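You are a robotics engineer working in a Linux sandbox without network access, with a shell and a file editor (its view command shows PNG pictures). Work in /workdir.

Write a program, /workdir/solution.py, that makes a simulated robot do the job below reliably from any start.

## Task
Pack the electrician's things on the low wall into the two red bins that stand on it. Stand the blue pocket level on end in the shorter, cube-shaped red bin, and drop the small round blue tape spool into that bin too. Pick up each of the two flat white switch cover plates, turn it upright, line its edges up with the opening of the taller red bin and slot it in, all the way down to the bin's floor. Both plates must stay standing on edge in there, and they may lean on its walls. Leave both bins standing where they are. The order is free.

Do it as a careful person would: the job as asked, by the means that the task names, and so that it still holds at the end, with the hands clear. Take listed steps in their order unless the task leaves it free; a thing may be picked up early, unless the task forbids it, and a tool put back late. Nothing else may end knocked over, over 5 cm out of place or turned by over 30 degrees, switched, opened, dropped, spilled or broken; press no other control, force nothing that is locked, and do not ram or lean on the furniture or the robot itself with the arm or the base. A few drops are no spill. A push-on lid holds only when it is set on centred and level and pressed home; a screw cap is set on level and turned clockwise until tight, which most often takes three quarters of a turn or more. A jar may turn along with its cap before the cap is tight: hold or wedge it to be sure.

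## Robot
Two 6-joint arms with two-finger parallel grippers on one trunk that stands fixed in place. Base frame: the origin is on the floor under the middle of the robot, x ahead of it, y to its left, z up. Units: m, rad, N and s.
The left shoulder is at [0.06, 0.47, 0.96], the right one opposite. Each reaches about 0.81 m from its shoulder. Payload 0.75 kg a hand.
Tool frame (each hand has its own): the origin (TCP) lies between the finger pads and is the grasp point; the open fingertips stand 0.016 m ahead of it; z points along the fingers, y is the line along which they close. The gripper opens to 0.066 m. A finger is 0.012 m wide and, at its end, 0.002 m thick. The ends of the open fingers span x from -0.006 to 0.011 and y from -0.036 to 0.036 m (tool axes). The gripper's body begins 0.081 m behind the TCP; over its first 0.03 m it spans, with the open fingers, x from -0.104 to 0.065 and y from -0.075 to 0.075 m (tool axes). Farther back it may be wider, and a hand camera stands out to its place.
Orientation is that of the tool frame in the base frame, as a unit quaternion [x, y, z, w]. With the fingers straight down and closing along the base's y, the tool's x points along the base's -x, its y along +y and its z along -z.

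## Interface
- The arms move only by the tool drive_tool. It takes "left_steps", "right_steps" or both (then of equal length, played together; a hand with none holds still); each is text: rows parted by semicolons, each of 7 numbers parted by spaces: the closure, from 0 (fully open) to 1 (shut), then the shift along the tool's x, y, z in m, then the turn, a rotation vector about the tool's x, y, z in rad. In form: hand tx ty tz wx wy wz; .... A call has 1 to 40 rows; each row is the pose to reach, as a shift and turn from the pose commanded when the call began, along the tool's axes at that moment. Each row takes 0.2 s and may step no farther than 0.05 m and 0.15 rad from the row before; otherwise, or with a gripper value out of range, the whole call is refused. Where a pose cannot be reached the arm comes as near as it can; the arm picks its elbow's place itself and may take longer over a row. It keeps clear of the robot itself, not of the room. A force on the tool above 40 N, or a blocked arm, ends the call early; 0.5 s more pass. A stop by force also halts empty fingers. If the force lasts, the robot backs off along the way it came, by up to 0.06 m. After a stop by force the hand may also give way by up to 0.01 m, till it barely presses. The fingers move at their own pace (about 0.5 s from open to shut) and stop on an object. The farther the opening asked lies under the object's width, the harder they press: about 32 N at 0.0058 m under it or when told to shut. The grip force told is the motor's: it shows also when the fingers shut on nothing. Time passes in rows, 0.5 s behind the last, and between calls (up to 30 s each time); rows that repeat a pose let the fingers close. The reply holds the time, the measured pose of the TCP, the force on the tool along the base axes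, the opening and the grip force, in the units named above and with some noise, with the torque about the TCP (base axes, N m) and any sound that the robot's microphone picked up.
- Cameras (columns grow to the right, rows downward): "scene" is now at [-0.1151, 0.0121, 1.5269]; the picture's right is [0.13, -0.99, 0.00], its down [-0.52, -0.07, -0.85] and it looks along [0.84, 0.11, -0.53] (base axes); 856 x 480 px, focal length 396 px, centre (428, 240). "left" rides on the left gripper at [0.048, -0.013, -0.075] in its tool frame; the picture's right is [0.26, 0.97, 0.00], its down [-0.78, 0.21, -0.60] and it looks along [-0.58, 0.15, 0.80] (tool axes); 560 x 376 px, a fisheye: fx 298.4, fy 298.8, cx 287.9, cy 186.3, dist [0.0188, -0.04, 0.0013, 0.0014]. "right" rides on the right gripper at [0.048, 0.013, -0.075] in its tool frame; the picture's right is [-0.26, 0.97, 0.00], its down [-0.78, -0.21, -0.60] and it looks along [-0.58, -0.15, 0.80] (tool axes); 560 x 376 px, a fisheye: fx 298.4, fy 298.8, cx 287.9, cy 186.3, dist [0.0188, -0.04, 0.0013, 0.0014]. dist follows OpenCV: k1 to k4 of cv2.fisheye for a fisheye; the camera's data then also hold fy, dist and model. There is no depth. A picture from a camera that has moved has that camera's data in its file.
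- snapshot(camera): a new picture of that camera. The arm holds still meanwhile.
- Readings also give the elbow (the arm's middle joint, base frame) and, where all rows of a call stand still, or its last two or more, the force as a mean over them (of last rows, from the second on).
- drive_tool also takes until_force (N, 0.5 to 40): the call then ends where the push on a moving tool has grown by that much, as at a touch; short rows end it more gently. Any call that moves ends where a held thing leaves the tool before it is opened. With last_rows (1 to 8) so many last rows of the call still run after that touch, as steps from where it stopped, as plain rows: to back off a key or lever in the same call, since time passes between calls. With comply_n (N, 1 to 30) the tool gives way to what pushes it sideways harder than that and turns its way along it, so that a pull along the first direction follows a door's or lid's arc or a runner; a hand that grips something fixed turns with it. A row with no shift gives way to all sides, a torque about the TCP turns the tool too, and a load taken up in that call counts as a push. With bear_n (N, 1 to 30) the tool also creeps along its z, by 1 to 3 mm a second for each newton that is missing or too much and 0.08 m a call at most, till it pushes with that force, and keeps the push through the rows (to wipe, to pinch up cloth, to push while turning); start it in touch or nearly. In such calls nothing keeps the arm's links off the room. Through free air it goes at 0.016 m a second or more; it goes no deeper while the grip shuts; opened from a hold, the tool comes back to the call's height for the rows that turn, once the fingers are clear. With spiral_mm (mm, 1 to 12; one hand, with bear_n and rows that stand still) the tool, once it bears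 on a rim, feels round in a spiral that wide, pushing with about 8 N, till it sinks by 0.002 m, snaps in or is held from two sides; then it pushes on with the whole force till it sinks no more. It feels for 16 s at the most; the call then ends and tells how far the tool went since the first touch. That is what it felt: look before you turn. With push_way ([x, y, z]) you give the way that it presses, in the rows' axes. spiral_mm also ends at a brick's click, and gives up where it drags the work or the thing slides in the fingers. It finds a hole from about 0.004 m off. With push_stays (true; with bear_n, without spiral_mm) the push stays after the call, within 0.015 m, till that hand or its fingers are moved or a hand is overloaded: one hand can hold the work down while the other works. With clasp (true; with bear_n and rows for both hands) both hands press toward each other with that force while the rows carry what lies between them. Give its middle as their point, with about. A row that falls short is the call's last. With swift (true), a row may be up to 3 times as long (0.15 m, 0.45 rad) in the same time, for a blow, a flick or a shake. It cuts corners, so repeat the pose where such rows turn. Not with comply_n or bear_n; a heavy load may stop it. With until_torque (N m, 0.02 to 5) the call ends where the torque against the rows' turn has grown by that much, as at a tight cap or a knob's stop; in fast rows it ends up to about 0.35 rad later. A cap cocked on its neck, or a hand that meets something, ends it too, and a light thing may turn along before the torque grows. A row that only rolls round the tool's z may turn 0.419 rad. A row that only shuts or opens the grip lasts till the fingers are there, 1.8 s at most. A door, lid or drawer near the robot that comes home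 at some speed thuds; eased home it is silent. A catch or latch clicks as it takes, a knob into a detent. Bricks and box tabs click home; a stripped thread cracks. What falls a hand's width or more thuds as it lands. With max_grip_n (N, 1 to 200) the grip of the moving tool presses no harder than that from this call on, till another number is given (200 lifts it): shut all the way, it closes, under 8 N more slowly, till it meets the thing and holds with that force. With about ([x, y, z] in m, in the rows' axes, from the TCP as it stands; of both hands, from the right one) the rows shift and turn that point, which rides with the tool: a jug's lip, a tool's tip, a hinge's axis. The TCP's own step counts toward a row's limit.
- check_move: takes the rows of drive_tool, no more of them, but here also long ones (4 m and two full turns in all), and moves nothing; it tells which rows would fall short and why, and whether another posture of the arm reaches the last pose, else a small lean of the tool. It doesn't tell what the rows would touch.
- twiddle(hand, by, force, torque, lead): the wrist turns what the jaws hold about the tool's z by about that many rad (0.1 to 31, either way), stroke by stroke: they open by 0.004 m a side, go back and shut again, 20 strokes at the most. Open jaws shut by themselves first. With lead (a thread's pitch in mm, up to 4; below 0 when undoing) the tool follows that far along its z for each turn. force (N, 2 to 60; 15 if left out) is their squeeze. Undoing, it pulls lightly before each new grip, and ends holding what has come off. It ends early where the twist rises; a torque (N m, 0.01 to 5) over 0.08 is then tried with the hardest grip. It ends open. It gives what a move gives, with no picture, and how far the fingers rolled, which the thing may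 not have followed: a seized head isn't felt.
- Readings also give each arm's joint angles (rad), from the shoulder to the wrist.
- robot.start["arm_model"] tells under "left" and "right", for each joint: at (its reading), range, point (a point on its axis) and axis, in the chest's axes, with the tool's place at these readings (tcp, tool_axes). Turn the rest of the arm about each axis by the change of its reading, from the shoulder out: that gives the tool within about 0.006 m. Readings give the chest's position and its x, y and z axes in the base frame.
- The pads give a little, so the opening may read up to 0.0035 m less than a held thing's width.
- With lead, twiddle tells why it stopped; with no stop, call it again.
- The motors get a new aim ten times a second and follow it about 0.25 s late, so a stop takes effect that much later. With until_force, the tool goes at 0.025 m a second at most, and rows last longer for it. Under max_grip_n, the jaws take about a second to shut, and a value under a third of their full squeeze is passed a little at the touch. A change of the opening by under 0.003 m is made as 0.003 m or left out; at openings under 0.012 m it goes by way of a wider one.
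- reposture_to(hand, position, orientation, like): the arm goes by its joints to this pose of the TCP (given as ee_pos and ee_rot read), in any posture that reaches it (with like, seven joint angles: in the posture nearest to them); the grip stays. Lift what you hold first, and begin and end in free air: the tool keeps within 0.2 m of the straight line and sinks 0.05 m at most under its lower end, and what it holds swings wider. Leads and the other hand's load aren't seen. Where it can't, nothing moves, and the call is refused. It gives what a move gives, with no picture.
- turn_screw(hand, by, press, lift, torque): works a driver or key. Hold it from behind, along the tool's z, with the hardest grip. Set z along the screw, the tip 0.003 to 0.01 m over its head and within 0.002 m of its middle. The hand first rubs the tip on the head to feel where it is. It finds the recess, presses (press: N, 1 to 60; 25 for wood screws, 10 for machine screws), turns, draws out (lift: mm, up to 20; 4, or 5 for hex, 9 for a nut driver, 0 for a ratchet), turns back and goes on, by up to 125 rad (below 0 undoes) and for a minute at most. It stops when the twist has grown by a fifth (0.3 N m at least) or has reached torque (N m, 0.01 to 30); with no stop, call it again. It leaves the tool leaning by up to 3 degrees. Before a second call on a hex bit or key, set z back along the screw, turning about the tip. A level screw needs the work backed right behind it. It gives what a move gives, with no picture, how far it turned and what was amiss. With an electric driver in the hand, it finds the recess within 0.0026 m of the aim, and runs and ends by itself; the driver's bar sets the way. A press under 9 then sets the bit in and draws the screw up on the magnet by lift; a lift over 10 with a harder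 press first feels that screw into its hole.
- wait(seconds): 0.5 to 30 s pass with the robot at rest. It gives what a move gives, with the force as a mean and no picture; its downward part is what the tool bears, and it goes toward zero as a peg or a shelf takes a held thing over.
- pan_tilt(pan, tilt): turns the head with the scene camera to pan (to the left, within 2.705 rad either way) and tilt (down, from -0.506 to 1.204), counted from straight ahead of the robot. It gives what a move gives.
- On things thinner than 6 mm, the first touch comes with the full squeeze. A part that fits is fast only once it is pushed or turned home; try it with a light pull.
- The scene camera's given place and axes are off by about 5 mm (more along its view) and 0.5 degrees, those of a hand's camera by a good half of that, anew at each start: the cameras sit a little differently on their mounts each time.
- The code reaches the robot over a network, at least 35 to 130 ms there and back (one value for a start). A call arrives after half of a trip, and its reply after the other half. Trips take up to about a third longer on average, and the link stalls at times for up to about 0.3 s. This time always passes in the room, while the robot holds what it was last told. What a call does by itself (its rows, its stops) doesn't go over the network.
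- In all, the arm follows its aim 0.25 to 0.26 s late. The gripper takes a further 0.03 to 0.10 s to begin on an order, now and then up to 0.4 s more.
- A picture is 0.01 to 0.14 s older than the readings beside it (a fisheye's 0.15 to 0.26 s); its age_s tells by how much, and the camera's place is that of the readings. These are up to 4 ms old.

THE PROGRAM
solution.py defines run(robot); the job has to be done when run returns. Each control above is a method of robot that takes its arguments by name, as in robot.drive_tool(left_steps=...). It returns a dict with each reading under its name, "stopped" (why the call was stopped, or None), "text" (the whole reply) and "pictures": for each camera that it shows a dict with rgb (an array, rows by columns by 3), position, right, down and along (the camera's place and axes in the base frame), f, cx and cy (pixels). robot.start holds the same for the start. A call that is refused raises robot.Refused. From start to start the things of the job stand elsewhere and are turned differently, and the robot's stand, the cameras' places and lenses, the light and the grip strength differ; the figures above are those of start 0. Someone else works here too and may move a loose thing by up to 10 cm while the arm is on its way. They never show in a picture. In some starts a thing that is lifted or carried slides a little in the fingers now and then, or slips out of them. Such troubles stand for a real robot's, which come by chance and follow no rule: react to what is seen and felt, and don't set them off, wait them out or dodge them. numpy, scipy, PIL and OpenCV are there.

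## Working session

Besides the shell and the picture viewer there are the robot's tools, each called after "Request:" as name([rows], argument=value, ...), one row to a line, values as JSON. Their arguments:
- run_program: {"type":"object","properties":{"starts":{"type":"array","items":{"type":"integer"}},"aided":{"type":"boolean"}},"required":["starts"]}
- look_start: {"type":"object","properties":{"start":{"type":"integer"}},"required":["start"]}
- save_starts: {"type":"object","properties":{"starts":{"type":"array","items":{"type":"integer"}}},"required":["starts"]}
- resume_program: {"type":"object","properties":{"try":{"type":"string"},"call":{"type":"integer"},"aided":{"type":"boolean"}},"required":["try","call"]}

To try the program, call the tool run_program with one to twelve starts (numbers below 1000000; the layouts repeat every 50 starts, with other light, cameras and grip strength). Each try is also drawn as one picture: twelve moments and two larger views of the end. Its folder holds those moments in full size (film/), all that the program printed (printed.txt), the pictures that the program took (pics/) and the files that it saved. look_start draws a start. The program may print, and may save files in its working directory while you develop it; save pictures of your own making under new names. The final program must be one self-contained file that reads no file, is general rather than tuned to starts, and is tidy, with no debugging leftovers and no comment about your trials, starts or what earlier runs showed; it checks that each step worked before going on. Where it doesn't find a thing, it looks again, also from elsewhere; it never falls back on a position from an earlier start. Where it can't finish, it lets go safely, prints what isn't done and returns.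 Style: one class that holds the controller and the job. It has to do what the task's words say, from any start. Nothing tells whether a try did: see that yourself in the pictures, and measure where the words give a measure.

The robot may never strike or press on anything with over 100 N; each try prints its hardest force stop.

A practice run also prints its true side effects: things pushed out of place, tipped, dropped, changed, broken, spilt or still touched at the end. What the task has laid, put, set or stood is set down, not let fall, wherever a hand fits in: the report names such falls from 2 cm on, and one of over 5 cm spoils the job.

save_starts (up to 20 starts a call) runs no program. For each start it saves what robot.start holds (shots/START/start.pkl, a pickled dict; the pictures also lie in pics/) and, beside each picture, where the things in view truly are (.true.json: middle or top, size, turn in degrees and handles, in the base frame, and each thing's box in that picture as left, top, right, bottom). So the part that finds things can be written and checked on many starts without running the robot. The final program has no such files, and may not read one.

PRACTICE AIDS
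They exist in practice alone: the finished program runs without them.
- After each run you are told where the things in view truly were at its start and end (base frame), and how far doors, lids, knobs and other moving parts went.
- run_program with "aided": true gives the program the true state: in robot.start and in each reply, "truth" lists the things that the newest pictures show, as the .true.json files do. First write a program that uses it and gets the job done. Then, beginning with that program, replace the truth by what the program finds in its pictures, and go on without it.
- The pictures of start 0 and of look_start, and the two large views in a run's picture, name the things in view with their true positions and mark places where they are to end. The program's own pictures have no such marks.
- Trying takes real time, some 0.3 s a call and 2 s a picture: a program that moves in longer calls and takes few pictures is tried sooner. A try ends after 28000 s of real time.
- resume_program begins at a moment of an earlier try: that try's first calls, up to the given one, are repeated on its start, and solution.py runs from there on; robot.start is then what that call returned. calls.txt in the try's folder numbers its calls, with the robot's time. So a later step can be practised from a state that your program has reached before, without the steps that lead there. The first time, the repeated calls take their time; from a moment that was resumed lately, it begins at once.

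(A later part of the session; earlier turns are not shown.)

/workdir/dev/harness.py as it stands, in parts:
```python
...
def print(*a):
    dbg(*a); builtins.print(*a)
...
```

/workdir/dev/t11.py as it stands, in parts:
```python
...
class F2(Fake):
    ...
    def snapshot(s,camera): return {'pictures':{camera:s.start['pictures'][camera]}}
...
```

Request:
run_program(starts=[500,502,505,506,507,509,510,512,514,515])

```text
start 500: the program ran to its end; ended at 419 s after 346 calls; force stops 0; side effects: none; picture: runs/054_start500/film.png
truly, at the start (base frame, m): pocket level middle [0.59, 0.247, 0.883], turned 66.0 degrees; thread tape spool middle [0.554, -0.022, 0.878], turned -22.0 degrees; switch cover plate middle [0.565, -0.328, 0.875], turned 14.0 degrees; switch cover plate middle [0.56, -0.447, 0.875], turned -90.0 degrees; tall parts bin middle [0.572, -0.14, 0.939], turned 105.0 degrees; shed door key middle [0.531, 0.619, 0.873], turned to -0.0 degrees (shut -22.0, open 22.0); side door key middle [0.57, 0.639, 0.873], turned to 0.0 degrees (shut -22.0, open 22.0); key bunch middle [0.57, 0.557, 0.879], turned -90.0 degrees
truly, at the end (base frame, m): pocket level middle [0.596, 0.395, 0.961], turned -43.0 degrees; parts bin top [0.57, 0.42, 0.876], turned -90.0 degrees; thread tape spool middle [0.56, 0.43, 0.882], turned 8.0 degrees; switch cover plate middle [0.572, -0.136, 0.933], turned 74.0 degrees; tall parts bin top [0.573, -0.14, 0.876], turned 106.0 degrees; switch cover plate middle [0.575, -0.151, 0.933], turned 102.0 degrees; bottle cap middle [0.575, -0.69, 1.162], turned -90.0 degrees; steel water bottle middle [0.575, -0.69, 0.997], turned -90.0 degrees; sealed wire nut pack middle [0.564, -0.576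, 0.906], turned -100.0 degrees; shed door key middle [0.531, 0.619, 0.873], turned to -0.0 degrees (shut -22.0, open 22.0); parts bin middle [0.57, 0.42, 0.919], turned -90.0 degrees; key bunch middle [0.57, 0.557, 0.879], turned -90.0 degrees; side door key middle [0.57, 0.639, 0.873], turned to 0.0 degrees (shut -22.0, open 22.0)
truly, parts that move: shed door key turns from -22 (shut) to 22 (open) degrees: -0 at the start, -0 to -0 on the way, -0 at the end; side door key turns from -22 (shut) to 22 (open) degrees: 0 at the start, 0 to 0 on the way, 0 at the end; front door key turns from -22 (shut) to 22 (open) degrees: 0 at the start, 0 to 0 on the way, 0 at the end
Setback: the level isn't where it was
Setback: the left arm was stopped: stopped (left hand): the held thing left the tool; the commanded pose is now the measured one

start 502: the program ran to its end; ended at 432 s after 361 calls; force stops 0; side effects: none; picture: runs/054_start502/film.png
truly, at the start (base frame, m): pocket level middle [0.589, 0.236, 0.883], turned -106.0 degrees; thread tape spool middle [0.569, 0.048, 0.878], turned 176.0 degrees; switch cover plate middle [0.55, -0.33, 0.875], turned -90.0 degrees; tall parts bin top [0.561, -0.18, 0.876], turned -26.0 degrees; switch cover plate middle [0.56, -0.447, 0.875], turned -90.0 degrees; tall parts bin middle [0.561, -0.18, 0.939], turned -26.0 degrees; shed door key middle [0.531, 0.619, 0.873], turned to -0.0 degrees (shut -22.0, open 22.0); side door key middle [0.57, 0.639, 0.873], turned to 0.0 degrees (shut -22.0, open 22.0); key bunch middle [0.57, 0.557, 0.879], turned -90.0 degrees
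truly, at the end (base frame, m): pocket level middle [0.598, 0.397, 0.961], turned 141.0 degrees; parts bin top [0.57, 0.42, 0.876], turned -90.0 degrees; thread tape spool middle [0.561, 0.431, 0.882], turned -178.0 degrees; switch cover plate middle [0.56, -0.181, 0.933], turned -112.0 degrees; tall parts bin top [0.563, -0.181, 0.876], turned -25.0 degrees; switch cover plate middle [0.561, -0.192, 0.933], turned -113.0 degrees; bottle cap middle [0.575, -0.691, 1.162], turned -90.0 degrees; steel water bottle middle [0.575, -0.691, 0.997], turned -90.0 degrees; sealed wire nut pack middle [0.564, -0.576, 0.906], turned -100.0 degrees; shed door key middle [0.531, 0.619, 0.873], turned to -0.0 degrees (shut -22.0, open 22.0); parts bin middle [0.57, 0.42, 0.919], turned -90.0 degrees; key bunch middle [0.57, 0.557, 0.879], turned -90.0 degrees; side door key middle [0.57, 0.639, 0.873], turned to 0.0 degrees (shut -22.0, open 22.0)
truly, parts that move: shed door key turns from -22 (shut) to 22 (open) degrees: -0 at the start, -0 to -0 on the way, -0 at the end; side door key turns from -22 (shut) to 22 (open) degrees: 0 at the start, 0 to 0 on the way, 0 at the end; front door key turns from -22 (shut) to 22 (open) degrees: 0 at the start, 0 to 0 on the way, 0 at the end
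Setback: the level isn't where it was

start 505: the program ran to its end; ended at 408 s after 348 calls; force stops 0; side effects: none; picture: runs/054_start505/film.png
truly, at the start (base frame, m): pocket level middle [0.57, 0.271, 0.883], turned -86.0 degrees; thread tape spool middle [0.562, 0.087, 0.878], turned 61.0 degrees; switch cover plate middle [0.576, -0.325, 0.875], turned 169.0 degrees; switch cover plate middle [0.56, -0.447, 0.875], turned -90.0 degrees; tall parts bin middle [0.571, -0.123, 0.939], turned -64.0 degrees; shed door key middle [0.531, 0.619, 0.873], turned to -0.0 degrees (shut -22.0, open 22.0); side door key middle [0.57, 0.639, 0.873], turned to 0.0 degrees (shut -22.0, open 22.0); key bunch middle [0.57, 0.557, 0.879], turned -90.0 degrees
truly, at the end (base frame, m): pocket level middle [0.597, 0.399, 0.961], turned -38.0 degrees; parts bin top [0.571, 0.42, 0.876], turned -90.0 degrees; thread tape spool middle [0.556, 0.436, 0.882], turned 66.0 degrees; switch cover plate middle [0.571, -0.125, 0.933], turned -54.0 degrees; tall parts bin top [0.571, -0.123, 0.876], turned -64.0 degrees; switch cover plate middle [0.575, -0.133, 0.933], turned 104.0 degrees; bottle cap middle [0.575, -0.69, 1.162], turned -90.0 degrees; steel water bottle middle [0.575, -0.69, 0.997], turned -90.0 degrees; sealed wire nut pack middle [0.564, -0.576, 0.906], turned -100.0 degrees; shed door key middle [0.531, 0.619, 0.873], turned to -0.0 degrees (shut -22.0, open 22.0); parts bin middle [0.571, 0.42, 0.919], turned -90.0 degrees; key bunch middle [0.57, 0.557, 0.879], turned -90.0 degrees; side door key middle [0.57, 0.639, 0.873], turned to 0.0 degrees (shut -22.0, open 22.0)
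truly, parts that move: shed door key turns from -22 (shut) to 22 (open) degrees: -0 at the start, -0 to -0 on the way, -0 at the end; side door key turns from -22 (shut) to 22 (open) degrees: 0 at the start, 0 to 0 on the way, 0 at the end; front door key turns from -22 (shut) to 22 (open) degrees: 0 at the start, 0 to 0 on the way, 0 at the end

start 506: the program ran to its end; ended at 371 s after 296 calls; force stops 0; side effects: none; picture: runs/054_start506/film.png
truly, at the start (base frame, m): pocket level middle [0.58, 0.259, 0.883], turned -92.0 degrees; thread tape spool middle [0.552, 0.081, 0.878], turned -26.0 degrees; switch cover plate middle [0.562, -0.302, 0.875], turned -1.0 degrees; switch cover plate middle [0.56, -0.447, 0.875], turned -90.0 degrees; tall parts bin middle [0.555, -0.097, 0.939], turned -111.0 degrees
truly, at the end (base frame, m): pocket level middle [0.6, 0.451, 0.961], turned 43.0 degrees; parts bin top [0.574, 0.427, 0.876], turned 84.0 degrees; thread tape spool middle [0.566, 0.417, 0.882], turned 53.0 degrees; switch cover plate middle [0.552, -0.097, 0.933], turned 171.0 degrees; tall parts bin top [0.555, -0.097, 0.876], turned -111.0 degrees; switch cover plate middle [0.568, -0.097, 0.933], turned 159.0 degrees; bottle cap middle [0.575, -0.69, 1.162], turned -90.0 degrees; steel water bottle middle [0.575, -0.69, 0.997], turned -90.0 degrees; sealed wire nut pack middle [0.564, -0.576, 0.906], turned -100.0 degrees; shed door key middle [0.531, 0.619, 0.873], turned to -0.0 degrees (shut -22.0, open 22.0); parts bin middle [0.574, 0.427, 0.919], turned 84.0 degrees; key bunch middle [0.57, 0.557, 0.879], turned -90.0 degrees; side door key middle [0.57, 0.639, 0.873], turned to 0.0 degrees (shut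 -22.0, open 22.0)
truly, parts that move: shed door key turns from -22 (shut) to 22 (open) degrees: -0 at the start, -0 to -0 on the way, -0 at the end; side door key turns from -22 (shut) to 22 (open) degrees: 0 at the start, 0 to 0 on the way, 0 at the end; front door key turns from -22 (shut) to 22 (open) degrees: 0 at the start, 0 to 0 on the way, 0 at the end

start 507: the program ran to its end; ended at 525 s after 435 calls; force stops 0; side effects: red bin1 tipped; torpedo on the floor; red bin1 was pushed out of place; picture: runs/054_start507/film.png
truly, at the start (base frame, m): pocket level middle [0.557, 0.135, 0.883], turned 55.0 degrees; thread tape spool middle [0.547, -0.023, 0.878], turned 6.0 degrees; switch cover plate middle [0.55, -0.33, 0.875], turned -90.0 degrees; switch cover plate middle [0.56, -0.447, 0.875], turned -90.0 degrees; tall parts bin middle [0.552, -0.171, 0.939], turned -82.0 degrees
truly, at the end (base frame, m): pocket level middle [0.87, 0.446, 0.011], turned -166.0 degrees; thread tape spool middle [0.547, -0.023, 0.878], turned 6.0 degrees; switch cover plate middle [0.549, -0.171, 0.933], turned -170.0 degrees; switch cover plate middle [0.561, -0.173, 0.933], turned -174.0 degrees; bottle cap middle [0.575, -0.691, 1.162], turned -90.0 degrees; steel water bottle middle [0.575, -0.691, 0.997], turned -90.0 degrees; sealed wire nut pack middle [0.564, -0.576, 0.906], turned -100.0 degrees; shed door key middle [0.531, 0.619, 0.873], turned to -0.0 degrees (shut -22.0, open 22.0); key bunch middle [0.57, 0.557, 0.879], turned -90.0 degrees; side door key middle [0.57, 0.639, 0.873], turned to 0.0 degrees (shut -22.0, open 22.0)
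truly, parts that move: front door key turns from -22 (shut) to 22 (open) degrees: 0 at the start, 0 to 0 on the way, 0 at the end; shed door key turns from -22 (shut) to 22 (open) degrees: -0 at the start, -0 to -0 on the way, -0 at the end; side door key turns from -22 (shut) to 22 (open) degrees: 0 at the start, 0 to 0 on the way, 0 at the end
Setback: the cube bin isn't where it was
Setback: the cube bin isn't found
Setback: the cube bin isn't found
Setback: the cube bin isn't found
Setback: the cube bin isn't found
Setback: the cube bin isn't found
Setback: the cube bin isn't found
Setback: the cube bin isn't found
Setback: the cube bin isn't found
Setback: the cube bin isn't found
Setback: the cube bin isn't found
Setback: the cube bin isn't found
Setback: the cube bin isn't found
Setback: the cube bin isn't found
Setback: the cube bin isn't found
Not done: the level isn't packed.
Not done: the spool isn't packed.

start 509: the program ran to its end; ended at 358 s after 289 calls; force stops 0; side effects: none; picture: runs/054_start509/film.png
truly, at the start (base frame, m): pocket level middle [0.589, 0.232, 0.883], turned -78.0 degrees; thread tape spool middle [0.545, -0.028, 0.878], turned 140.0 degrees; switch cover plate middle [0.559, -0.284, 0.875], turned -126.0 degrees; tall parts bin top [0.572, -0.144, 0.876], turned -19.0 degrees; switch cover plate middle [0.568, -0.424, 0.875], turned -19.0 degrees; tall parts bin middle [0.572, -0.144, 0.939], turned -19.0 degrees; shed door key middle [0.531, 0.619, 0.873], turned to -0.0 degrees (shut -22.0, open 22.0); side door key middle [0.57, 0.639, 0.873], turned to 0.0 degrees (shut -22.0, open 22.0); key bunch middle [0.57, 0.557, 0.879], turned -90.0 degrees
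truly, at the end (base frame, m): pocket level middle [0.611, 0.448, 0.961], turned -156.0 degrees; parts bin top [0.582, 0.431, 0.876], turned 82.0 degrees; thread tape spool middle [0.576, 0.421, 0.882], turned -178.0 degrees; switch cover plate middle [0.571, -0.145, 0.933], turned -24.0 degrees; switch cover plate middle [0.566, -0.158, 0.933], turned -126.0 degrees; bottle cap middle [0.575, -0.69, 1.162], turned -90.0 degrees; steel water bottle middle [0.575, -0.69, 0.997], turned -90.0 degrees; sealed wire nut pack middle [0.564, -0.576, 0.906], turned -100.0 degrees; shed door key middle [0.531, 0.619, 0.873], turned to -0.0 degrees (shut -22.0, open 22.0); key bunch middle [0.57, 0.557, 0.879], turned -90.0 degrees; parts bin middle [0.582, 0.431, 0.919], turned 82.0 degrees; side door key middle [0.57, 0.639, 0.873], turned to 0.0 degrees (shut -22.0, open 22.0)
truly, parts that move: shed door key turns from -22 (shut) to 22 (open) degrees: -0 at the start, -0 to -0 on the way, -0 at the end; side door key turns from -22 (shut) to 22 (open) degrees: 0 at the start, 0 to 0 on the way, 0 at the end; front door key turns from -22 (shut) to 22 (open) degrees: 0 at the start, 0 to 0 on the way, 0 at the end

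start 510: the program ran to its end; ended at 464 s after 378 calls; force stops 0; side effects: none; picture: runs/054_start510/film.png
truly, at the start (base frame, m): pocket level middle [0.586, 0.26, 0.883], turned -78.0 degrees; thread tape spool middle [0.55, 0.095, 0.878], turned -77.0 degrees; switch cover plate middle [0.559, -0.317, 0.875], turned 148.0 degrees; switch cover plate middle [0.56, -0.447, 0.875], turned -90.0 degrees; tall parts bin middle [0.579, -0.154, 0.939], turned -94.0 degrees
truly, at the end (base frame, m): pocket level middle [0.611, 0.465, 0.961], turned 82.0 degrees; parts bin top [0.586, 0.486, 0.876], turned 170.0 degrees; thread tape spool middle [0.576, 0.493, 0.882], turned -57.0 degrees; switch cover plate middle [0.578, -0.155, 0.933], turned 179.0 degrees; tall parts bin top [0.579, -0.153, 0.876], turned -95.0 degrees; switch cover plate middle [0.565, -0.152, 0.933], turned -4.0 degrees; bottle cap middle [0.575, -0.69, 1.162], turned -90.0 degrees; steel water bottle middle [0.575, -0.69, 0.997], turned -90.0 degrees; sealed wire nut pack middle [0.564, -0.576, 0.906], turned -100.0 degrees; shed door key middle [0.533, 0.634, 0.873], turned to 16.3 degrees (shut -22.0, open 22.0); parts bin middle [0.586, 0.486, 0.919], turned 170.0 degrees; key bunch middle [0.575, 0.579, 0.879], turned -91.0 degrees; side door key middle [0.573, 0.661, 0.873], turned to 7.0 degrees (shut -22.0, open 22.0)
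truly, parts that move: shed door key turns from -22 (shut) to 22 (open) degrees: -0 at the start, -0 to 16.3 on the way, 16.3 at the end; side door key turns from -22 (shut) to 22 (open) degrees: 0 at the start, 0 to 7 on the way, 7 at the end; front door key turns from -22 (shut) to 22 (open) degrees: 0 at the start, -10.9 to 0 on the way, -10.9 at the end
Setback: the cube bin isn't where it was
Setback: the left arm was stopped: stopped (left hand): the held thing left the tool; the commanded pose is now the measured one
Setback: the first plate has turned in the fingers

start 512: the program ran to its end; ended at 419 s after 355 calls; force stops 0; side effects: none; picture: runs/054_start512/film.png
truly, at the start (base frame, m): pocket level middle [0.573, 0.269, 0.883], turned -59.0 degrees; thread tape spool middle [0.583, 0.106, 0.878], turned -150.0 degrees; switch cover plate middle [0.55, -0.33, 0.875], turned -90.0 degrees; switch cover plate middle [0.56, -0.447, 0.875], turned -90.0 degrees; tall parts bin middle [0.569, -0.069, 0.939], turned -57.0 degrees; parts bin middle [0.582, 0.434, 0.919], turned -166.0 degrees
truly, at the end (base frame, m): pocket level middle [0.613, 0.416, 0.961], turned 134.0 degrees; parts bin top [0.583, 0.434, 0.876], turned -166.0 degrees; thread tape spool middle [0.57, 0.444, 0.882], turned -152.0 degrees; switch cover plate middle [0.572, -0.07, 0.933], turned 83.0 degrees; tall parts bin top [0.572, -0.067, 0.876], turned -58.0 degrees; switch cover plate middle [0.567, -0.059, 0.933], turned 128.0 degrees; bottle cap middle [0.575, -0.69, 1.162], turned -90.0 degrees; steel water bottle middle [0.575, -0.69, 0.997], turned -90.0 degrees; sealed wire nut pack middle [0.564, -0.576, 0.906], turned -100.0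 degrees; shed door key middle [0.531, 0.619, 0.873], turned to -0.0 degrees (shut -22.0, open 22.0); key bunch middle [0.57, 0.557, 0.879], turned -90.0 degrees; parts bin middle [0.583, 0.434, 0.919], turned -166.0 degrees; side door key middle [0.57, 0.639, 0.873], turned to 0.0 degrees (shut -22.0, open 22.0)
truly, parts that move: shed door key turns from -22 (shut) to 22 (open) degrees: -0 at the start, -0 to -0 on the way, -0 at the end; side door key turns from -22 (shut) to 22 (open) degrees: 0 at the start, 0 to 0 on the way, 0 at the end; front door key turns from -22 (shut) to 22 (open) degrees: 0 at the start, 0 to 0 on the way, 0 at the end

start 514: the program ran to its end; ended at 382 s after 311 calls; force stops 0; side effects: none; picture: runs/054_start514/film.png
truly, at the start (base frame, m): pocket level middle [0.59, 0.243, 0.883], turned -108.0 degrees; thread tape spool middle [0.567, 0.096, 0.878], turned 119.0 degrees; switch cover plate middle [0.563, -0.204, 0.875], turned -134.0 degrees; switch cover plate middle [0.56, -0.447, 0.875], turned -90.0 degrees; bottle cap middle [0.575, -0.69, 1.162], turned -90.0 degrees; sealed wire nut pack middle [0.564, -0.576, 0.906], turned -100.0 degrees; steel water bottle middle [0.575, -0.69, 0.997], turned -90.0 degrees; tall parts bin middle [0.569, -0.055, 0.939], turned 122.0 degrees
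truly, at the end (base frame, m): pocket level middle [0.598, 0.47, 0.961], turned -133.0 degrees; parts bin top [0.574, 0.445, 0.876], turned -93.0 degrees; thread tape spool middle [0.562, 0.43, 0.882], turned -172.0 degrees; switch cover plate middle [0.578, -0.051, 0.933], turned 115.0 degrees; bottle cap middle [0.575, -0.69, 1.162], turned -90.0 degrees; steel water bottle middle [0.575, -0.69, 0.997], turned -90.0 degrees; sealed wire nut pack middle [0.564, -0.576, 0.906], turned -100.0 degrees; shed door key middle [0.531, 0.619, 0.873], turned to -0.0 degrees (shut -22.0, open 22.0); parts bin middle [0.574, 0.445, 0.919], turned -93.0 degrees; key bunch middle [0.57, 0.557, 0.879], turned -90.0 degrees; side door key middle [0.57, 0.639, 0.873], turned to 0.0 degrees (shut -22.0, open 22.0)
truly, parts that move: shed door key turns from -22 (shut) to 22 (open) degrees: -0 at the start, -0 to -0 on the way, -0 at the end; side door key turns from -22 (shut) to 22 (open) degrees: 0 at the start, 0 to 0 on the way, 0 at the end; front door key turns from -22 (shut) to 22 (open) degrees: 0 at the start, 0 to 0 on the way, 0 at the end
Setback: the spool isn't where it was

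start 515: the program ran to its end; ended at 388 s after 329 calls; force stops 0; side effects: none; picture: runs/054_start515/film.png
truly, at the start (base frame, m): pocket level middle [0.572, 0.197, 0.883], turned -88.0 degrees; thread tape spool middle [0.596, 0.027, 0.878], turned -145.0 degrees; switch cover plate middle [0.557, -0.323, 0.875], turned -2.0 degrees; switch cover plate middle [0.56, -0.447, 0.875], turned -90.0 degrees; tall parts bin middle [0.589, -0.13, 0.939], turned -90.0 degrees
truly, at the end (base frame, m): pocket level middle [0.614, 0.344, 0.961], turned 149.0 degrees; parts bin top [0.586, 0.367, 0.876], turned 2.0 degrees; thread tape spool middle [0.576, 0.374, 0.882], turned -144.0 degrees; switch cover plate middle [0.587, -0.131, 0.933], turned 87.0 degrees; tall parts bin top [0.589, -0.128, 0.876], turned -90.0 degrees; switch cover plate middle [0.576, -0.13, 0.933], turned -6.0 degrees; bottle cap middle [0.575, -0.691, 1.162], turned -90.0 degrees; steel water bottle middle [0.575, -0.691, 0.997], turned -90.0 degrees; shed door key middle [0.531, 0.619, 0.873], turned to -0.0 degrees (shut -22.0, open 22.0); sealed wire nut pack middle [0.564, -0.576, 0.906], turned -100.0 degrees; key bunch middle [0.57, 0.557, 0.879], turned -90.0 degrees; side door key middle [0.57, 0.639, 0.873], turned to 0.0 degrees (shut -22.0, open 22.0); parts bin middle [0.586, 0.367, 0.919], turned 2.0 degrees; front door key middle [0.609, 0.619, 0.873], turned to 0.0 degrees (shut -22.0, open 22.0)
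truly, parts that move: shed door key turns from -22 (shut) to 22 (open) degrees: -0 at the start, -0 to -0 on the way, -0 at the end; side door key turns from -22 (shut) to 22 (open) degrees: 0 at the start, 0 to 0 on the way, 0 at the end; front door key turns from -22 (shut) to 22 (open) degrees: 0 at the start, 0 to 0 on the way, 0 at the end
```

View /workdir/runs/054_start507/film.png

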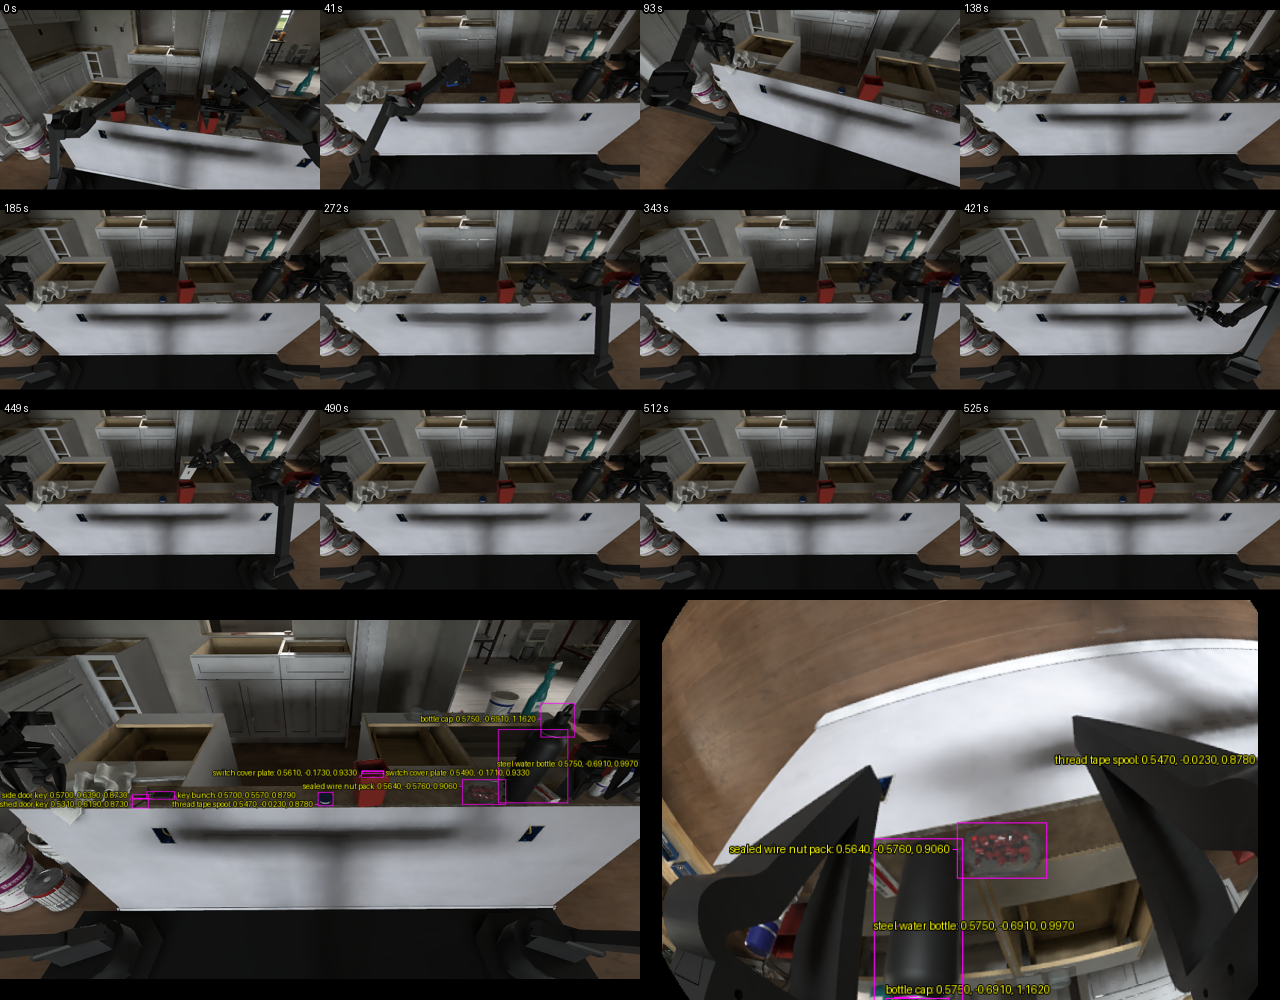

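```bash
cd /workdir; sed -n 1,110p runs/054_start507/calls.txt | cut -c1-110 | awk '{printf "%s | ", $0} NR%5==0{print ""}'; ls runs/054_start507/pics | grep png | head -40 | tr '\n' ' '
```

```text
1 1.6 s reposture_to | 2 3.1 s reposture_to | 3 4.2 s wait | 4 4.3 s snapshot | 5 6.0 s reposture_to | 
6 7.5 s reposture_to | 7 8.6 s wait | 8 8.7 s snapshot | 9 9.9 s pan_tilt | 10 11.0 s wait | 
11 11.1 s snapshot | 12 15.0 s drive_tool | 13 16.6 s reposture_to | 14 17.7 s wait | 15 17.8 s snapshot | 
16 20.1 s reposture_to | 17 21.1 s wait | 18 21.2 s snapshot | 19 23.7 s reposture_to | 20 24.8 s wait | 
21 24.8 s snapshot | 22 26.8 s drive_tool | 23 27.9 s wait | 24 28.0 s snapshot | 25 30.0 s drive_tool | 
26 31.0 s wait | 27 31.1 s snapshot | 28 32.7 s drive_tool | 29 34.5 s drive_tool | 30 35.6 s wait | 
31 35.7 s snapshot | 32 39.0 s drive_tool | 33 40.7 s reposture_to | 34 41.8 s reposture_to | 35 43.0 s reposture_to | 
36 44.1 s reposture_to | 37 45.3 s reposture_to | 38 46.4 s reposture_to | 39 47.5 s reposture_to | 40 48.7 s reposture_to | 
41 49.8 s reposture_to | 42 51.0 s reposture_to | 43 52.1 s wait | 44 52.1 s snapshot | 45 53.4 s wait | 
46 53.5 s snapshot | 47 54.9 s drive_tool | 48 56.7 s drive_tool | 49 57.8 s wait | 50 57.9 s snapshot | 
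51 60.3 s drive_tool | 52 61.5 s wait | 53 61.6 s snapshot | 54 63.5 s drive_tool | 55 64.7 s drive_tool | 
56 65.9 s drive_tool | 57 67.1 s drive_tool | 58 68.3 s drive_tool | 59 69.5 s drive_tool | 60 70.9 s drive_tool | 
61 73.1 s drive_tool | 62 74.5 s drive_tool | 63 75.8 s reposture_to | 64 78.0 s reposture_to | 65 80.3 s reposture_to | 
66 81.3 s reposture_to | 67 82.4 s wait | 68 82.5 s snapshot | 69 84.4 s wait | 70 86.2 s reposture_to | 
71 88.0 s reposture_to | 72 89.1 s pan_tilt | 73 90.1 s wait | 74 90.2 s snapshot | 75 92.2 s pan_tilt | 
76 93.2 s wait | 77 93.3 s snapshot | 78 95.5 s pan_tilt | 79 96.5 s wait | 80 96.6 s snapshot | 
81 98.5 s pan_tilt | 82 99.6 s wait | 83 99.7 s snapshot | 84 101.5 s pan_tilt | 85 103.1 s reposture_to | 
86 104.2 s wait | 87 104.3 s snapshot | 88 106.5 s reposture_to | 89 108.3 s reposture_to | 90 109.4 s wait | 
91 109.5 s snapshot | 92 111.5 s reposture_to | 93 112.6 s wait | 94 112.6 s snapshot | 95 113.9 s reposture_to | 
96 115.7 s reposture_to | 97 117.5 s reposture_to | 98 119.1 s reposture_to | 99 120.2 s wait | 100 120.2 s snapshot | 
101 122.7 s reposture_to | 102 124.5 s reposture_to | 103 125.6 s wait | 104 125.7 s snapshot | 105 127.8 s reposture_to | 
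106 128.9 s wait | 107 128.9 s snapshot | 108 130.3 s reposture_to | 109 132.1 s reposture_to | 110 133.9 s reposture_to | 
000_left.png 000_right.png 000_scene.png 004_left.png 009_right.png 013_scene.png 018_left.png 021_left.png 025_left.png 028_left.png 032_left.png 037_left.png 053_left.png 055_scene.png 059_left.png 063_left.png 081_left.png 088_scene.png 091_scene.png 094_scene.png 097_scene.png 101_left.png 106_left.png 110_left.png 117_right.png 122_right.png 125_right.png 133_scene.png 136_scene.png 139_scene.png 142_scene.png 146_left.png 151_left.png 154_left.png 161_right.png 165_right.png 169_right.png 177_scene.png 181_scene.png 185_scene.png 
```

```bash
cd /workdir/dev; grep -n "def " p4_exec.py; sed -n '/def pack_level/,/def pack_spool/p' p4_exec.py
```

```text
4:    def park(self, hand):
8:    def loose(self):
11:    def survey(self):
44:    def search(self, hand, missing):
57:    def carry_contents(self, vessel):
66:    def stow(self, thing, inside):
71:    def bin_for(self, thing):
74:    def play(self, thing):
80:    def reconsider(self, view, thing, seen):
103:    def confirm(self, camera, *things, trusting=False):
106:    def bear_out(self, view, things, trusting=False):
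129:    def gripping(self, hand):
132:    def peer(self, hand, vessel):
145:    def calibrate(self, hand, *things):
161:    def take_turn(self, hand):
167:    def arrive(self, hand, make_plan, *things, second_look=False):
188:    def back_out(self, hand):
198:    def pick(self, hand, thing, make_plan):
219:    def close_on(self, hand, thing, gap):
241:    def seated(self, thing, pose):
249:    def lower(self, hand, target, path, looks=(), feel=0.0):
275:    def release(self, hand, gap):
283:    def put_in(self, hand, plan, looks, feel=0.0):
292:    def lay_down(self, hand, *places, **options):
304:    def put_back(self, hand):
312:    def pack_level(self):
332:    def find_side(self, hand):
345:    def find_standing(self, view):
362:    def relay_spool(self):
372:    def pack_spool(self):
397:    def stroke(self, hand, plate, hold, press):
422:    def fetch_plate(self, hand, plate):
435:    def turn_upright(self, hand, plate):
462:    def pack_plate(self, plate):
479:    def find_slotted(self, inside, plate):
489:        def detail(picture):
493:        def drawn(poses):
505:        def resting(foot, side, skew, layer):
512:        def novel(details):
530:    def prepare(self):
536:    def recover(self):
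555:    def persist(self, step, tries):
568:    def pack(self, thing):
582:    def empty_hands(self):
587:    def clear_hands(self):
592:    def work(self):
    def pack_level(self):
        hand, level, cube = "left", self.level, self.cube
        self.take_turn(hand)
        if not level.packed:
            self.calibrate(hand, level, cube)
            if not level.holder:
                if level.touched:
                    self.find_side(hand)
                self.pick(hand, level, lambda: self.plan_level(hand))
                if hoist := self.plan_hoist(hand):
                    self.follow(hand, hoist.poses, 0.1)
            if not self.plan_standing(hand, level.pose):
                self.put_back(hand)
                raise Setback("the level can't be stood in the cube bin as it is held")
            plan = self.arrive(hand, lambda: self.plan_standing(hand, level.pose), cube, level, second_look=True)
            self.put_in(hand, plan, (2, 3), feel=0.016)
            self.arms[hand].way_out = [self.stand_off(hand, self.tool(hand), -0.06 * self.tool(hand)[:3, 2])]
            self.back_out(hand)
        self.find_standing(self.peer(hand, cube).view)

    def find_side(self, hand):
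        """Finds out which of its sides the level lies on, once it has been handled."""
        level, found = self.level, []
        x, y, heading = *level.pose[:2, 3], heading_of(level.pose[:3, 0])
        self.travel(hand, self.viewpoint(hand, level.pose[:3, 3], 5, 0.2))
        view = self.take(hand)
        for level.model in MODELS["level"], MODELS["level on its side"]:
            lying = frame((x, y, WALL_TOP + level.model.size[2] / 2), Z * heading)
            found.append((self.try_pose(view, level, lying, self.play(level)), level.model))
        best, level.model = max(found, key=lambda pair: pair[0].score)
        self.put(level, best.pose, self.play(level))
        self.absorb(view)

    def find_standing(self, view):
        """Makes sure that the level is in the cube bin, and finds out how it stands there."""
        level, cube, spread = self.level, self.cube, [0.003, 0.003, 0.001] + [3 * DEG] * 3
        stood, length = cube.pose @ level.inside, level.model.size[0]
        if self.choose(view, level, [stood], spread).match < 0.5:
            foot = np.array([*carried(stood, X * length / 2)[:2], WALL_TOP + BIN_FLOOR])
            guesses = [stood]
            for heading, roll in itertools.product(np.arange(0, 360, 20) * DEG, (0, math.pi / 2)):
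                way, spot = cube.pose[:3, :2].T @ spin(Z, heading)[:3, 0], carried(inverse(cube.pose), foot)[:2]
                reach = np.min((cube.model.size[:2] / 2 - 0.016 - spot * np.sign(way)) / (np.abs(way) + 1e-6))
                guesses.append(frame(foot, Z * heading) @ spin(Y, math.atan2(reach, cube.model.size[2]))
                               @ frame(Z * length / 2) @ hanging(roll))
            if self.choose(view, level, guesses, spread).match < 0.4:
                level.packed, level.done, level.pose = False, False, None
                raise Setback("the level isn't seen in the cube bin")
        level.inside = inverse(cube.pose) @ level.pose

    def relay_spool(self):
        """The right hand moves the spool to where the left one reaches it."""
        hand, spool = "right", self.spool
        self.take_turn(hand)
        self.calibrate(hand, *[thing for thing in (self.tall, spool) if thing.pose is not None and not thing.holder])
        if not spool.holder:
            self.pick(hand, spool, lambda: self.plan_spool(hand, spool.pose))
        self.lay_down(hand, costs((0.04, 0.055), 0.05, 0.055), costs(np.arange(-0.04, 0.13, 0.02), 0.01, 0.06),
                      for_other=True)

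    def pack_spool(self):
```

```bash
cd /workdir/dev; python3 - <<'E'
import cv2,glob,numpy as np,os
tiles=[]
for n in ('025_left','032_left','037_left','053_left','055_scene','059_left','063_left','081_left','013_scene'):
    im=cv2.imread(f'/workdir/runs/054_start507/pics/{n}.png')
    if 'scene' in n: im=cv2.resize(im[100:288,160:440],(560,376),interpolation=cv2.INTER_CUBIC)
    im=(255*(im/255.)**0.7).astype(np.uint8); im=cv2.resize(im,(448,300)); cv2.putText(im,n,(4,16),0,0.55,(0,255,0),1); tiles.append(im)
cv2.imwrite('/tmp/a.png',np.vstack([np.hstack(tiles[i:i+3]) for i in range(0,9,3)]))
E
sed -n 74,128p p4_exec.py; sed -n 167,291p p4_exec.py
```

```text
    def play(self, thing):
        """How far a thing may have shifted and turned unnoticed: in the fingers, or on the wall."""
        if thing.holder:
            return [0.005, 0.0007, 0.005, 1 * DEG, 6 * DEG, 1 * DEG]
        return [0.007, 0.007, 0, 0, 0, 5 * DEG]

    def reconsider(self, view, thing, seen):
        """Starts a thing afresh if it fits the picture well nearby; tells whether it does.

        A hand's camera sees the plate in its fingers edge-on, which isn't enough to place it anew.
        Glare and shade can hide the level's ends from it, so the level is kept as long as its sides fit.
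        """
        if thing.holder == view.camera and (thing.model is MODELS["plate"] or seen.match > 0.55):
            return False
        pose, covariance = thing.pose, self.covariance.copy()
        if thing.holder:
            guesses = [pose @ frame(X * shift) for shift in (-0.015, 0.015)]
            widest = 6 if thing is self.level else 2
            guesses += [spin(Y, k * 16 * DEG) @ pose for k in range(-widest, widest + 1) if k]
        else:
            guesses = [frame(0.015 * way) @ pose for way in (X, -X, Y, -Y)]
        best = self.choose(view, thing, [pose, *guesses], self.play(thing))
        better = best.match * best.shown > 1.15 * seen.match * seen.shown
        stayed = not thing.holder and apart(pose, best.pose)[0] < 0.008
        if best.worst > (0.65 if thing.holder else 0.55) and (better or stayed):
            return True
        thing.pose, self.covariance = pose, covariance
        return False

    def confirm(self, camera, *things, trusting=False):
        return self.bear_out(self.take(camera), things, trusting)

    def bear_out(self, view, things, trusting=False):
        """Makes sure by a picture that the things are about where they are thought to be."""
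        for thing in things:
            if thing.holder and not self.gripping(thing.holder):
                raise Setback(f"the {thing.name} has slipped out of the fingers")
            if thing.holder:
                self.blur(thing.slot, np.multiply(self.play(thing), 0.2))
        report = self.fit(view).report
        for thing in things:
            seen = report[thing.name]
            if seen.shown < 13 or thing.holder and (trusting or thing is self.spool):
                continue
            if seen.worst > (0.6 if thing.holder else thing.least) or self.reconsider(view, thing, seen):
                continue
            if not thing.holder:
                thing.missed = view.camera
                raise Setback(f"the {thing.name} isn't where it was")
            if view.camera == thing.holder and seen.worst < 0.4 and seen.match < 0.6:
                seen = self.fit(self.take("scene")).report[thing.name]
                if seen.worst < 0.6 or seen.shown < 13:
                    raise Setback(f"the {thing.name} has turned in the fingers")
        return self.absorb(view)

    def arrive(self, hand, make_plan, *things, second_look=False):
        """Goes to the start of a plan, and plans again till a look from there bears the plan out."""
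        for _ in range(4):
            plan = make_plan()
            if not plan:
                raise Setback(f"the {hand} hand finds no way to reach the {things[0].name}")
            before = [thing.pose for thing in things]
            if not self.held(hand) and self.arms[hand].gap != plan.gap:
                self.set_gap(hand, plan.gap)
            self.travel(hand, plan.q)
            self.confirm(hand, *things)
            if second_look:
                self.confirm("scene", things[-1])
            changes = np.array([apart(pose, thing.pose) for pose, thing in zip(before, things)])
            if np.all(changes < (0.005, 4 * DEG)):
                plan.relative = [inverse(before[0]) @ pose for pose in plan.poses]
                return plan
        if not things[0].holder:
            things[0].missed = hand
        raise Setback(f"the {things[0].name} doesn't stay put")

    def back_out(self, hand):
        """Leaves a tight place by the way noted for it; if that is out of reach, upward from the shoulder."""
        arm = self.arms[hand]
        path = subdivided([self.tool_at(hand, arm.goal), *arm.way_out], 0.016, 0.1)
        if arm.way_out and not self.trace(hand, path, arm.goal):
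            arm.way_out = [self.tool_at(hand, arm.goal - [0, lift, 0, 0, 0, 0]) for lift in (0.04, 0.08, 0.12)]
        while arm.way_out:
            self.follow(hand, arm.way_out[:1], 0.06)
            del arm.way_out[0]

    def pick(self, hand, thing, make_plan):
        """Takes hold of a thing by a plan, looking on the way in, and lifts it."""
        camera = "scene" if thing.model is MODELS["plate"] else hand
        plan = self.arrive(hand, make_plan, thing, second_look=camera != hand)
        *approach, grasp = plan.relative
        self.arms[hand].way_out, thing.touched = plan.poses[-2::-1], True
        for stops, speed in (([*approach, between(approach[-1], grasp, 0.55)], 0.08), ([grasp], 0.04)):
            before = thing.pose
            self.follow(hand, [thing.pose @ stop for stop in stops], speed)
            self.confirm(camera, thing)
            if apart(before, thing.pose)[0] > 0.005:
                raise Setback(f"the {thing.name} has shifted")
        self.settle(hand, 0.003)
        self.close_on(hand, thing, plan.gap)
        thing.lay_at = thing.pose @ plan.end
        self.put(thing, self.seated(thing, inverse(self.tool(hand)) @ thing.lay_at),
                 [0.002, 0.0005, 0.002, 1 * DEG, 3 * DEG, 1 * DEG], hand)
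        self.arms[hand].way_out = []
        self.follow(hand, [self.stand_off(hand, self.tool(hand), Z * 0.035)], 0.05)
        self.confirm(camera, thing)

    def close_on(self, hand, thing, gap):
        """Shuts the fingers with a thing's forces in turn, checking the opening after each.

        Fingers that have caught the spool's lower flange, where it would pop out, try again higher up.
        """
        narrowest, widest = thing.model.grips
        for _ in range(3):
            for force in thing.model.squeezes:
                with suppress(Setback):  # A slide from the spool's flange onto its core stops the call.
                    self.set_gap(hand, 0, max_grip_n=force)
                opening = self.reading[f"{hand}_finger_gap"]
                if not narrowest < opening < widest:
                    break
            else:
                return
            self.set_gap(hand, gap)
            if thing is not self.spool or opening < widest:
                break
            self.follow(hand, [frame(Z * 0.0025) @ self.tool(hand)], 0.04)
            self.settle(hand, 0.0015)
        raise Setback(f"the fingers didn't close on the {thing.name}")

    def seated(self, thing, pose):
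        """A thing's pose in the hand once the fingers have squared it and centred it."""
        faces = pose[:3, 2 if thing.model is MODELS["plate"] else 1]
        if thing is self.spool:
            faces = unit(Y - pose[1, 2] * pose[:3, 2])
        squared = frame(turn=np.cross(faces * np.sign(faces[1]), Y)) @ pose
        return frame(-Y * squared[1, 3]) @ squared

    def lower(self, hand, target, path, looks=(), feel=0.0):
        """Takes the load along a path in a target's frame, looking before some of its stops.

        With feel it goes up to that much further, till the arm falls behind its aim because
        the load stands. An arm that stays behind well before the end has met something.
        """
        load, arm, end = self.held(hand), self.arms[hand], path[-1][2, 3]
        if feel:
            path = path[:-1] + [frame(Z * height) @ path[-1] for height in np.arange(0.012, -feel - 0.001, -0.004)]
        for k, stop in enumerate(path):
            if k in looks:
                self.confirm(hand, target, load, trusting=load is not self.level)
            arm.way_out.insert(0, self.tool_at(hand, arm.goal))
            goal = target.pose @ stop @ inverse(load.pose)
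            self.follow(hand, [goal], 0.05)
            if stop[2, 3] > end + 0.01:
                self.settle(hand, 0.0038)
            behind = self.tool(hand)[2, 3] - goal[2, 3]
            left = behind + stop[2, 3] - end
            if behind > 0.007:
                self.follow(hand, [frame(Z * (behind - 0.003)) @ goal], 0.05)
                if left > 0.025:
                    raise Setback(f"the {load.name} has met something on its way down")
            if behind > 0.0038 and left < 0.025:
                return

    def release(self, hand, gap):
        """Opens the fingers; the load is then a thing of the room again."""
        load = self.held(hand)
        pose = self.place(load)
        self.set_gap(hand, gap)
        self.put(load, pose, [0.003] * 3 + [2 * DEG] * 3)
        return load

    def put_in(self, hand, plan, looks, feel=0.0):
        """Lowers the load into a bin and lets go. One that slips out on the way down is looked for in the bin, too."""
        try:
            self.lower(hand, self.bin_for(self.held(hand)), plan.path, looks, feel)
        except Setback:
            if self.gripping(hand):
                raise
        self.stow(self.release(hand, plan.gap), plan.path[-1])
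```

View /tmp/a.png

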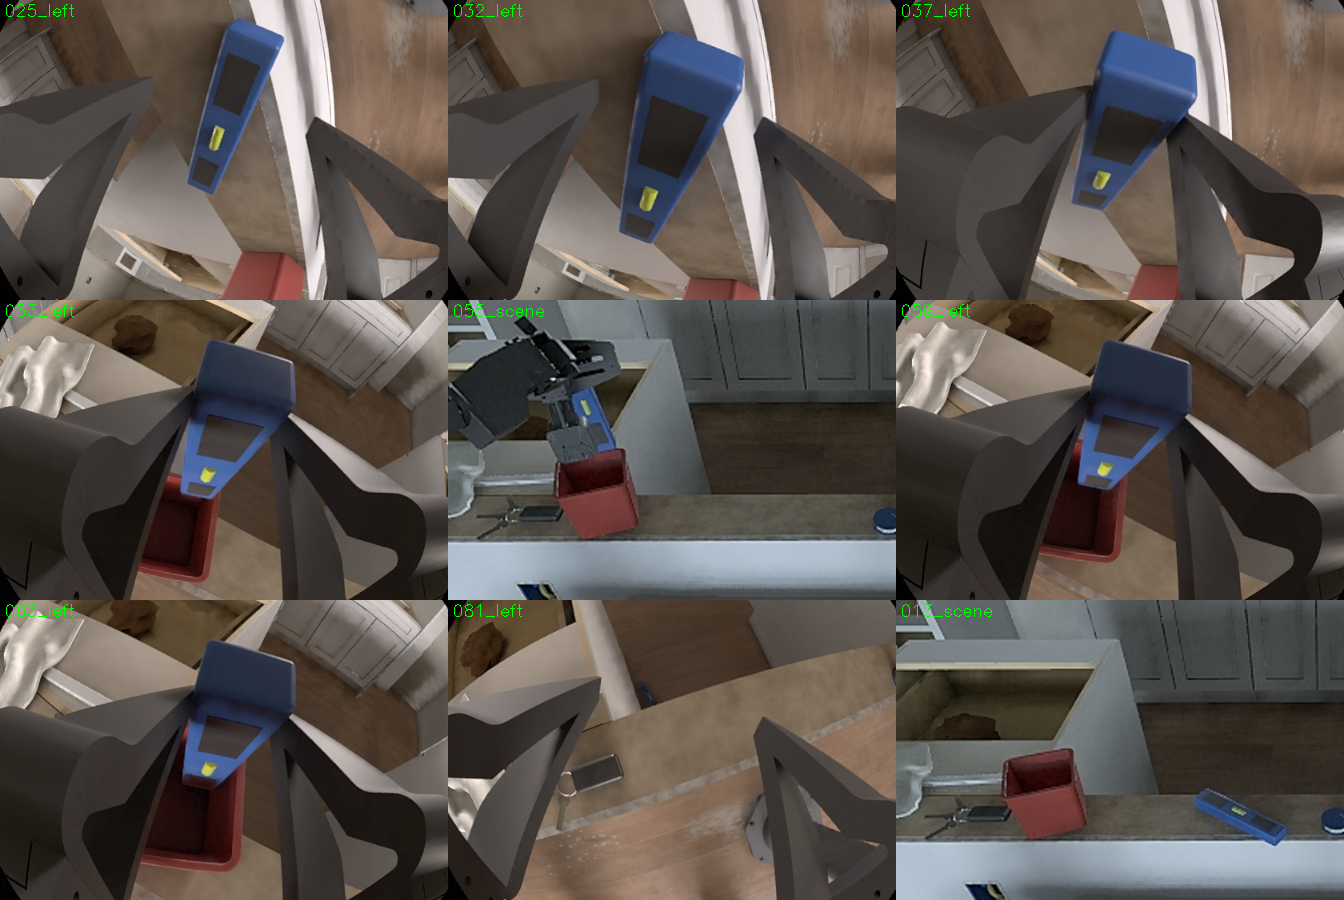

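```bash
cd /workdir; cat > solution.py <<'E'
def run(robot):
    print("tcp", robot.start["left_ee_pos"], robot.start["left_ee_rot"], robot.start["left_finger_gap"], robot.start["left_contact_force"], robot.start["left_joint angles"])
    robot.snapshot(camera="scene")
    reply = robot.snapshot(camera="left")
    for thing in reply["truth"]:
        if "level" in thing["name"] or thing["name"] == "parts bin":
            print(thing)
E
```

```text
(no output)
```

Request:
resume_program(try="054_start507", call=60, aided=true)

```text
start 507: the program ran to its end; ended at 71 s after 2 calls; force stops 0; side effects: red bin1 tipped; torpedo on the floor; red bin1 was pushed out of place; picture: runs/055_start507/film.png
truly, at the start (base frame, m): pocket level middle [0.557, 0.135, 0.883], turned 55.0 degrees; thread tape spool middle [0.547, -0.023, 0.878], turned 6.0 degrees; switch cover plate middle [0.55, -0.33, 0.875], turned -90.0 degrees; switch cover plate middle [0.56, -0.447, 0.875], turned -90.0 degrees; tall parts bin middle [0.552, -0.171, 0.939], turned -82.0 degrees
truly, at the end (base frame, m): pocket level middle [0.87, 0.446, 0.011], turned -166.0 degrees; thread tape spool middle [0.547, -0.023, 0.878], turned 6.0 degrees; switch cover plate middle [0.55, -0.33, 0.875], turned -90.0 degrees; switch cover plate middle [0.56, -0.447, 0.875], turned -90.0 degrees; key bunch middle [0.57, 0.557, 0.879], turned -90.0 degrees; scribe strip middle [0.665, 0.61, 0.876], turned -86.0 degrees; front door key middle [0.609, 0.619, 0.873], turned to 0.0 degrees (shut -22.0, open 22.0); shed door key middle [0.531, 0.619, 0.873], turned to -0.0 degrees (shut -22.0, open 22.0); side door key middle [0.57, 0.639, 0.873], turned to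 0.0 degrees (shut -22.0, open 22.0); bottle cap middle [0.575, -0.691, 1.162], turned -90.0 degrees; steel water bottle middle [0.575, -0.691, 0.997], turned -90.0 degrees; sealed wire nut pack middle [0.564, -0.576, 0.906], turned -100.0 degrees; white rag middle [0.615, 0.81, 0.882], its own corners [[0.492, 0.863, 0.81], [0.582, 0.672, 0.883], [0.775, 0.753, 0.875], [0.645, 0.952, 0.877]], 67% lying open
truly, parts that move: front door key turns from -22 (shut) to 22 (open) degrees: 0 at the start, 0 to 0 on the way, 0 at the end; shed door key turns from -22 (shut) to 22 (open) degrees: -0 at the start, -0 to -0 on the way, -0 at the end; side door key turns from -22 (shut) to 22 (open) degrees: 0 at the start, 0 to 0 on the way, 0 at the end
tcp [0.6289, 0.4248, 1.0194] [0.832, 0.156, 0.524, -0.099] 0.0515 [1.6, 0.0, 4.9] [0.271, 0.291, 0.0, 1.709, -1.403, 0.581, -1.461]
{'name': 'pocket level', 'centre': [0.87, 0.446, 0.011], 'size': [0.17, 0.032, 0.022], 'yaw': -166.0, 'tilt': 0, 'foot_top_z': [0.0, 0.022]}
```

Request:
resume_program(try="054_start507", call=62, aided=true)

```text
start 507: the program ran to its end; ended at 75 s after 2 calls; force stops 0; side effects: red bin1 tipped; torpedo on the floor; red bin1 was pushed out of place; picture: runs/056_start507/film.png
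truly, at the start (base frame, m): pocket level middle [0.557, 0.135, 0.883], turned 55.0 degrees; thread tape spool middle [0.547, -0.023, 0.878], turned 6.0 degrees; switch cover plate middle [0.55, -0.33, 0.875], turned -90.0 degrees; switch cover plate middle [0.56, -0.447, 0.875], turned -90.0 degrees; tall parts bin middle [0.552, -0.171, 0.939], turned -82.0 degrees
truly, at the end (base frame, m): thread tape spool middle [0.547, -0.023, 0.878], turned 6.0 degrees; switch cover plate middle [0.55, -0.33, 0.875], turned -90.0 degrees; switch cover plate middle [0.56, -0.447, 0.875], turned -90.0 degrees; key bunch middle [0.57, 0.557, 0.879], turned -90.0 degrees; front door key middle [0.609, 0.619, 0.873], turned to 0.0 degrees (shut -22.0, open 22.0); shed door key middle [0.531, 0.619, 0.873], turned to -0.0 degrees (shut -22.0, open 22.0); scribe strip middle [0.665, 0.61, 0.876], turned -86.0 degrees; side door key middle [0.57, 0.639, 0.873], turned to 0.0 degrees (shut -22.0, open 22.0); bottle cap middle [0.575, -0.691, 1.162], turned -90.0 degrees; steel water bottle middle [0.575, -0.691, 0.997], turned -90.0 degrees; sealed wire nut pack middle [0.564, -0.576, 0.906], turned -100.0 degrees; white rag middle [0.615, 0.81, 0.882], its own corners [[0.492, 0.863, 0.81], [0.582, 0.672, 0.883], [0.775, 0.753, 0.875], [0.645, 0.952, 0.877]], 67% lying open
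truly, parts that move: front door key turns from -22 (shut) to 22 (open) degrees: 0 at the start, 0 to 0 on the way, 0 at the end; shed door key turns from -22 (shut) to 22 (open) degrees: -0 at the start, -0 to -0 on the way, -0 at the end; side door key turns from -22 (shut) to 22 (open) degrees: 0 at the start, 0 to 0 on the way, 0 at the end
tcp [0.5796, 0.4063, 1.045] [0.832, 0.158, 0.523, -0.097] 0.066 [16.4, -3.7, -1.2] [0.353, 0.134, 0.0, 1.841, -1.353, 0.658, -1.477]
```

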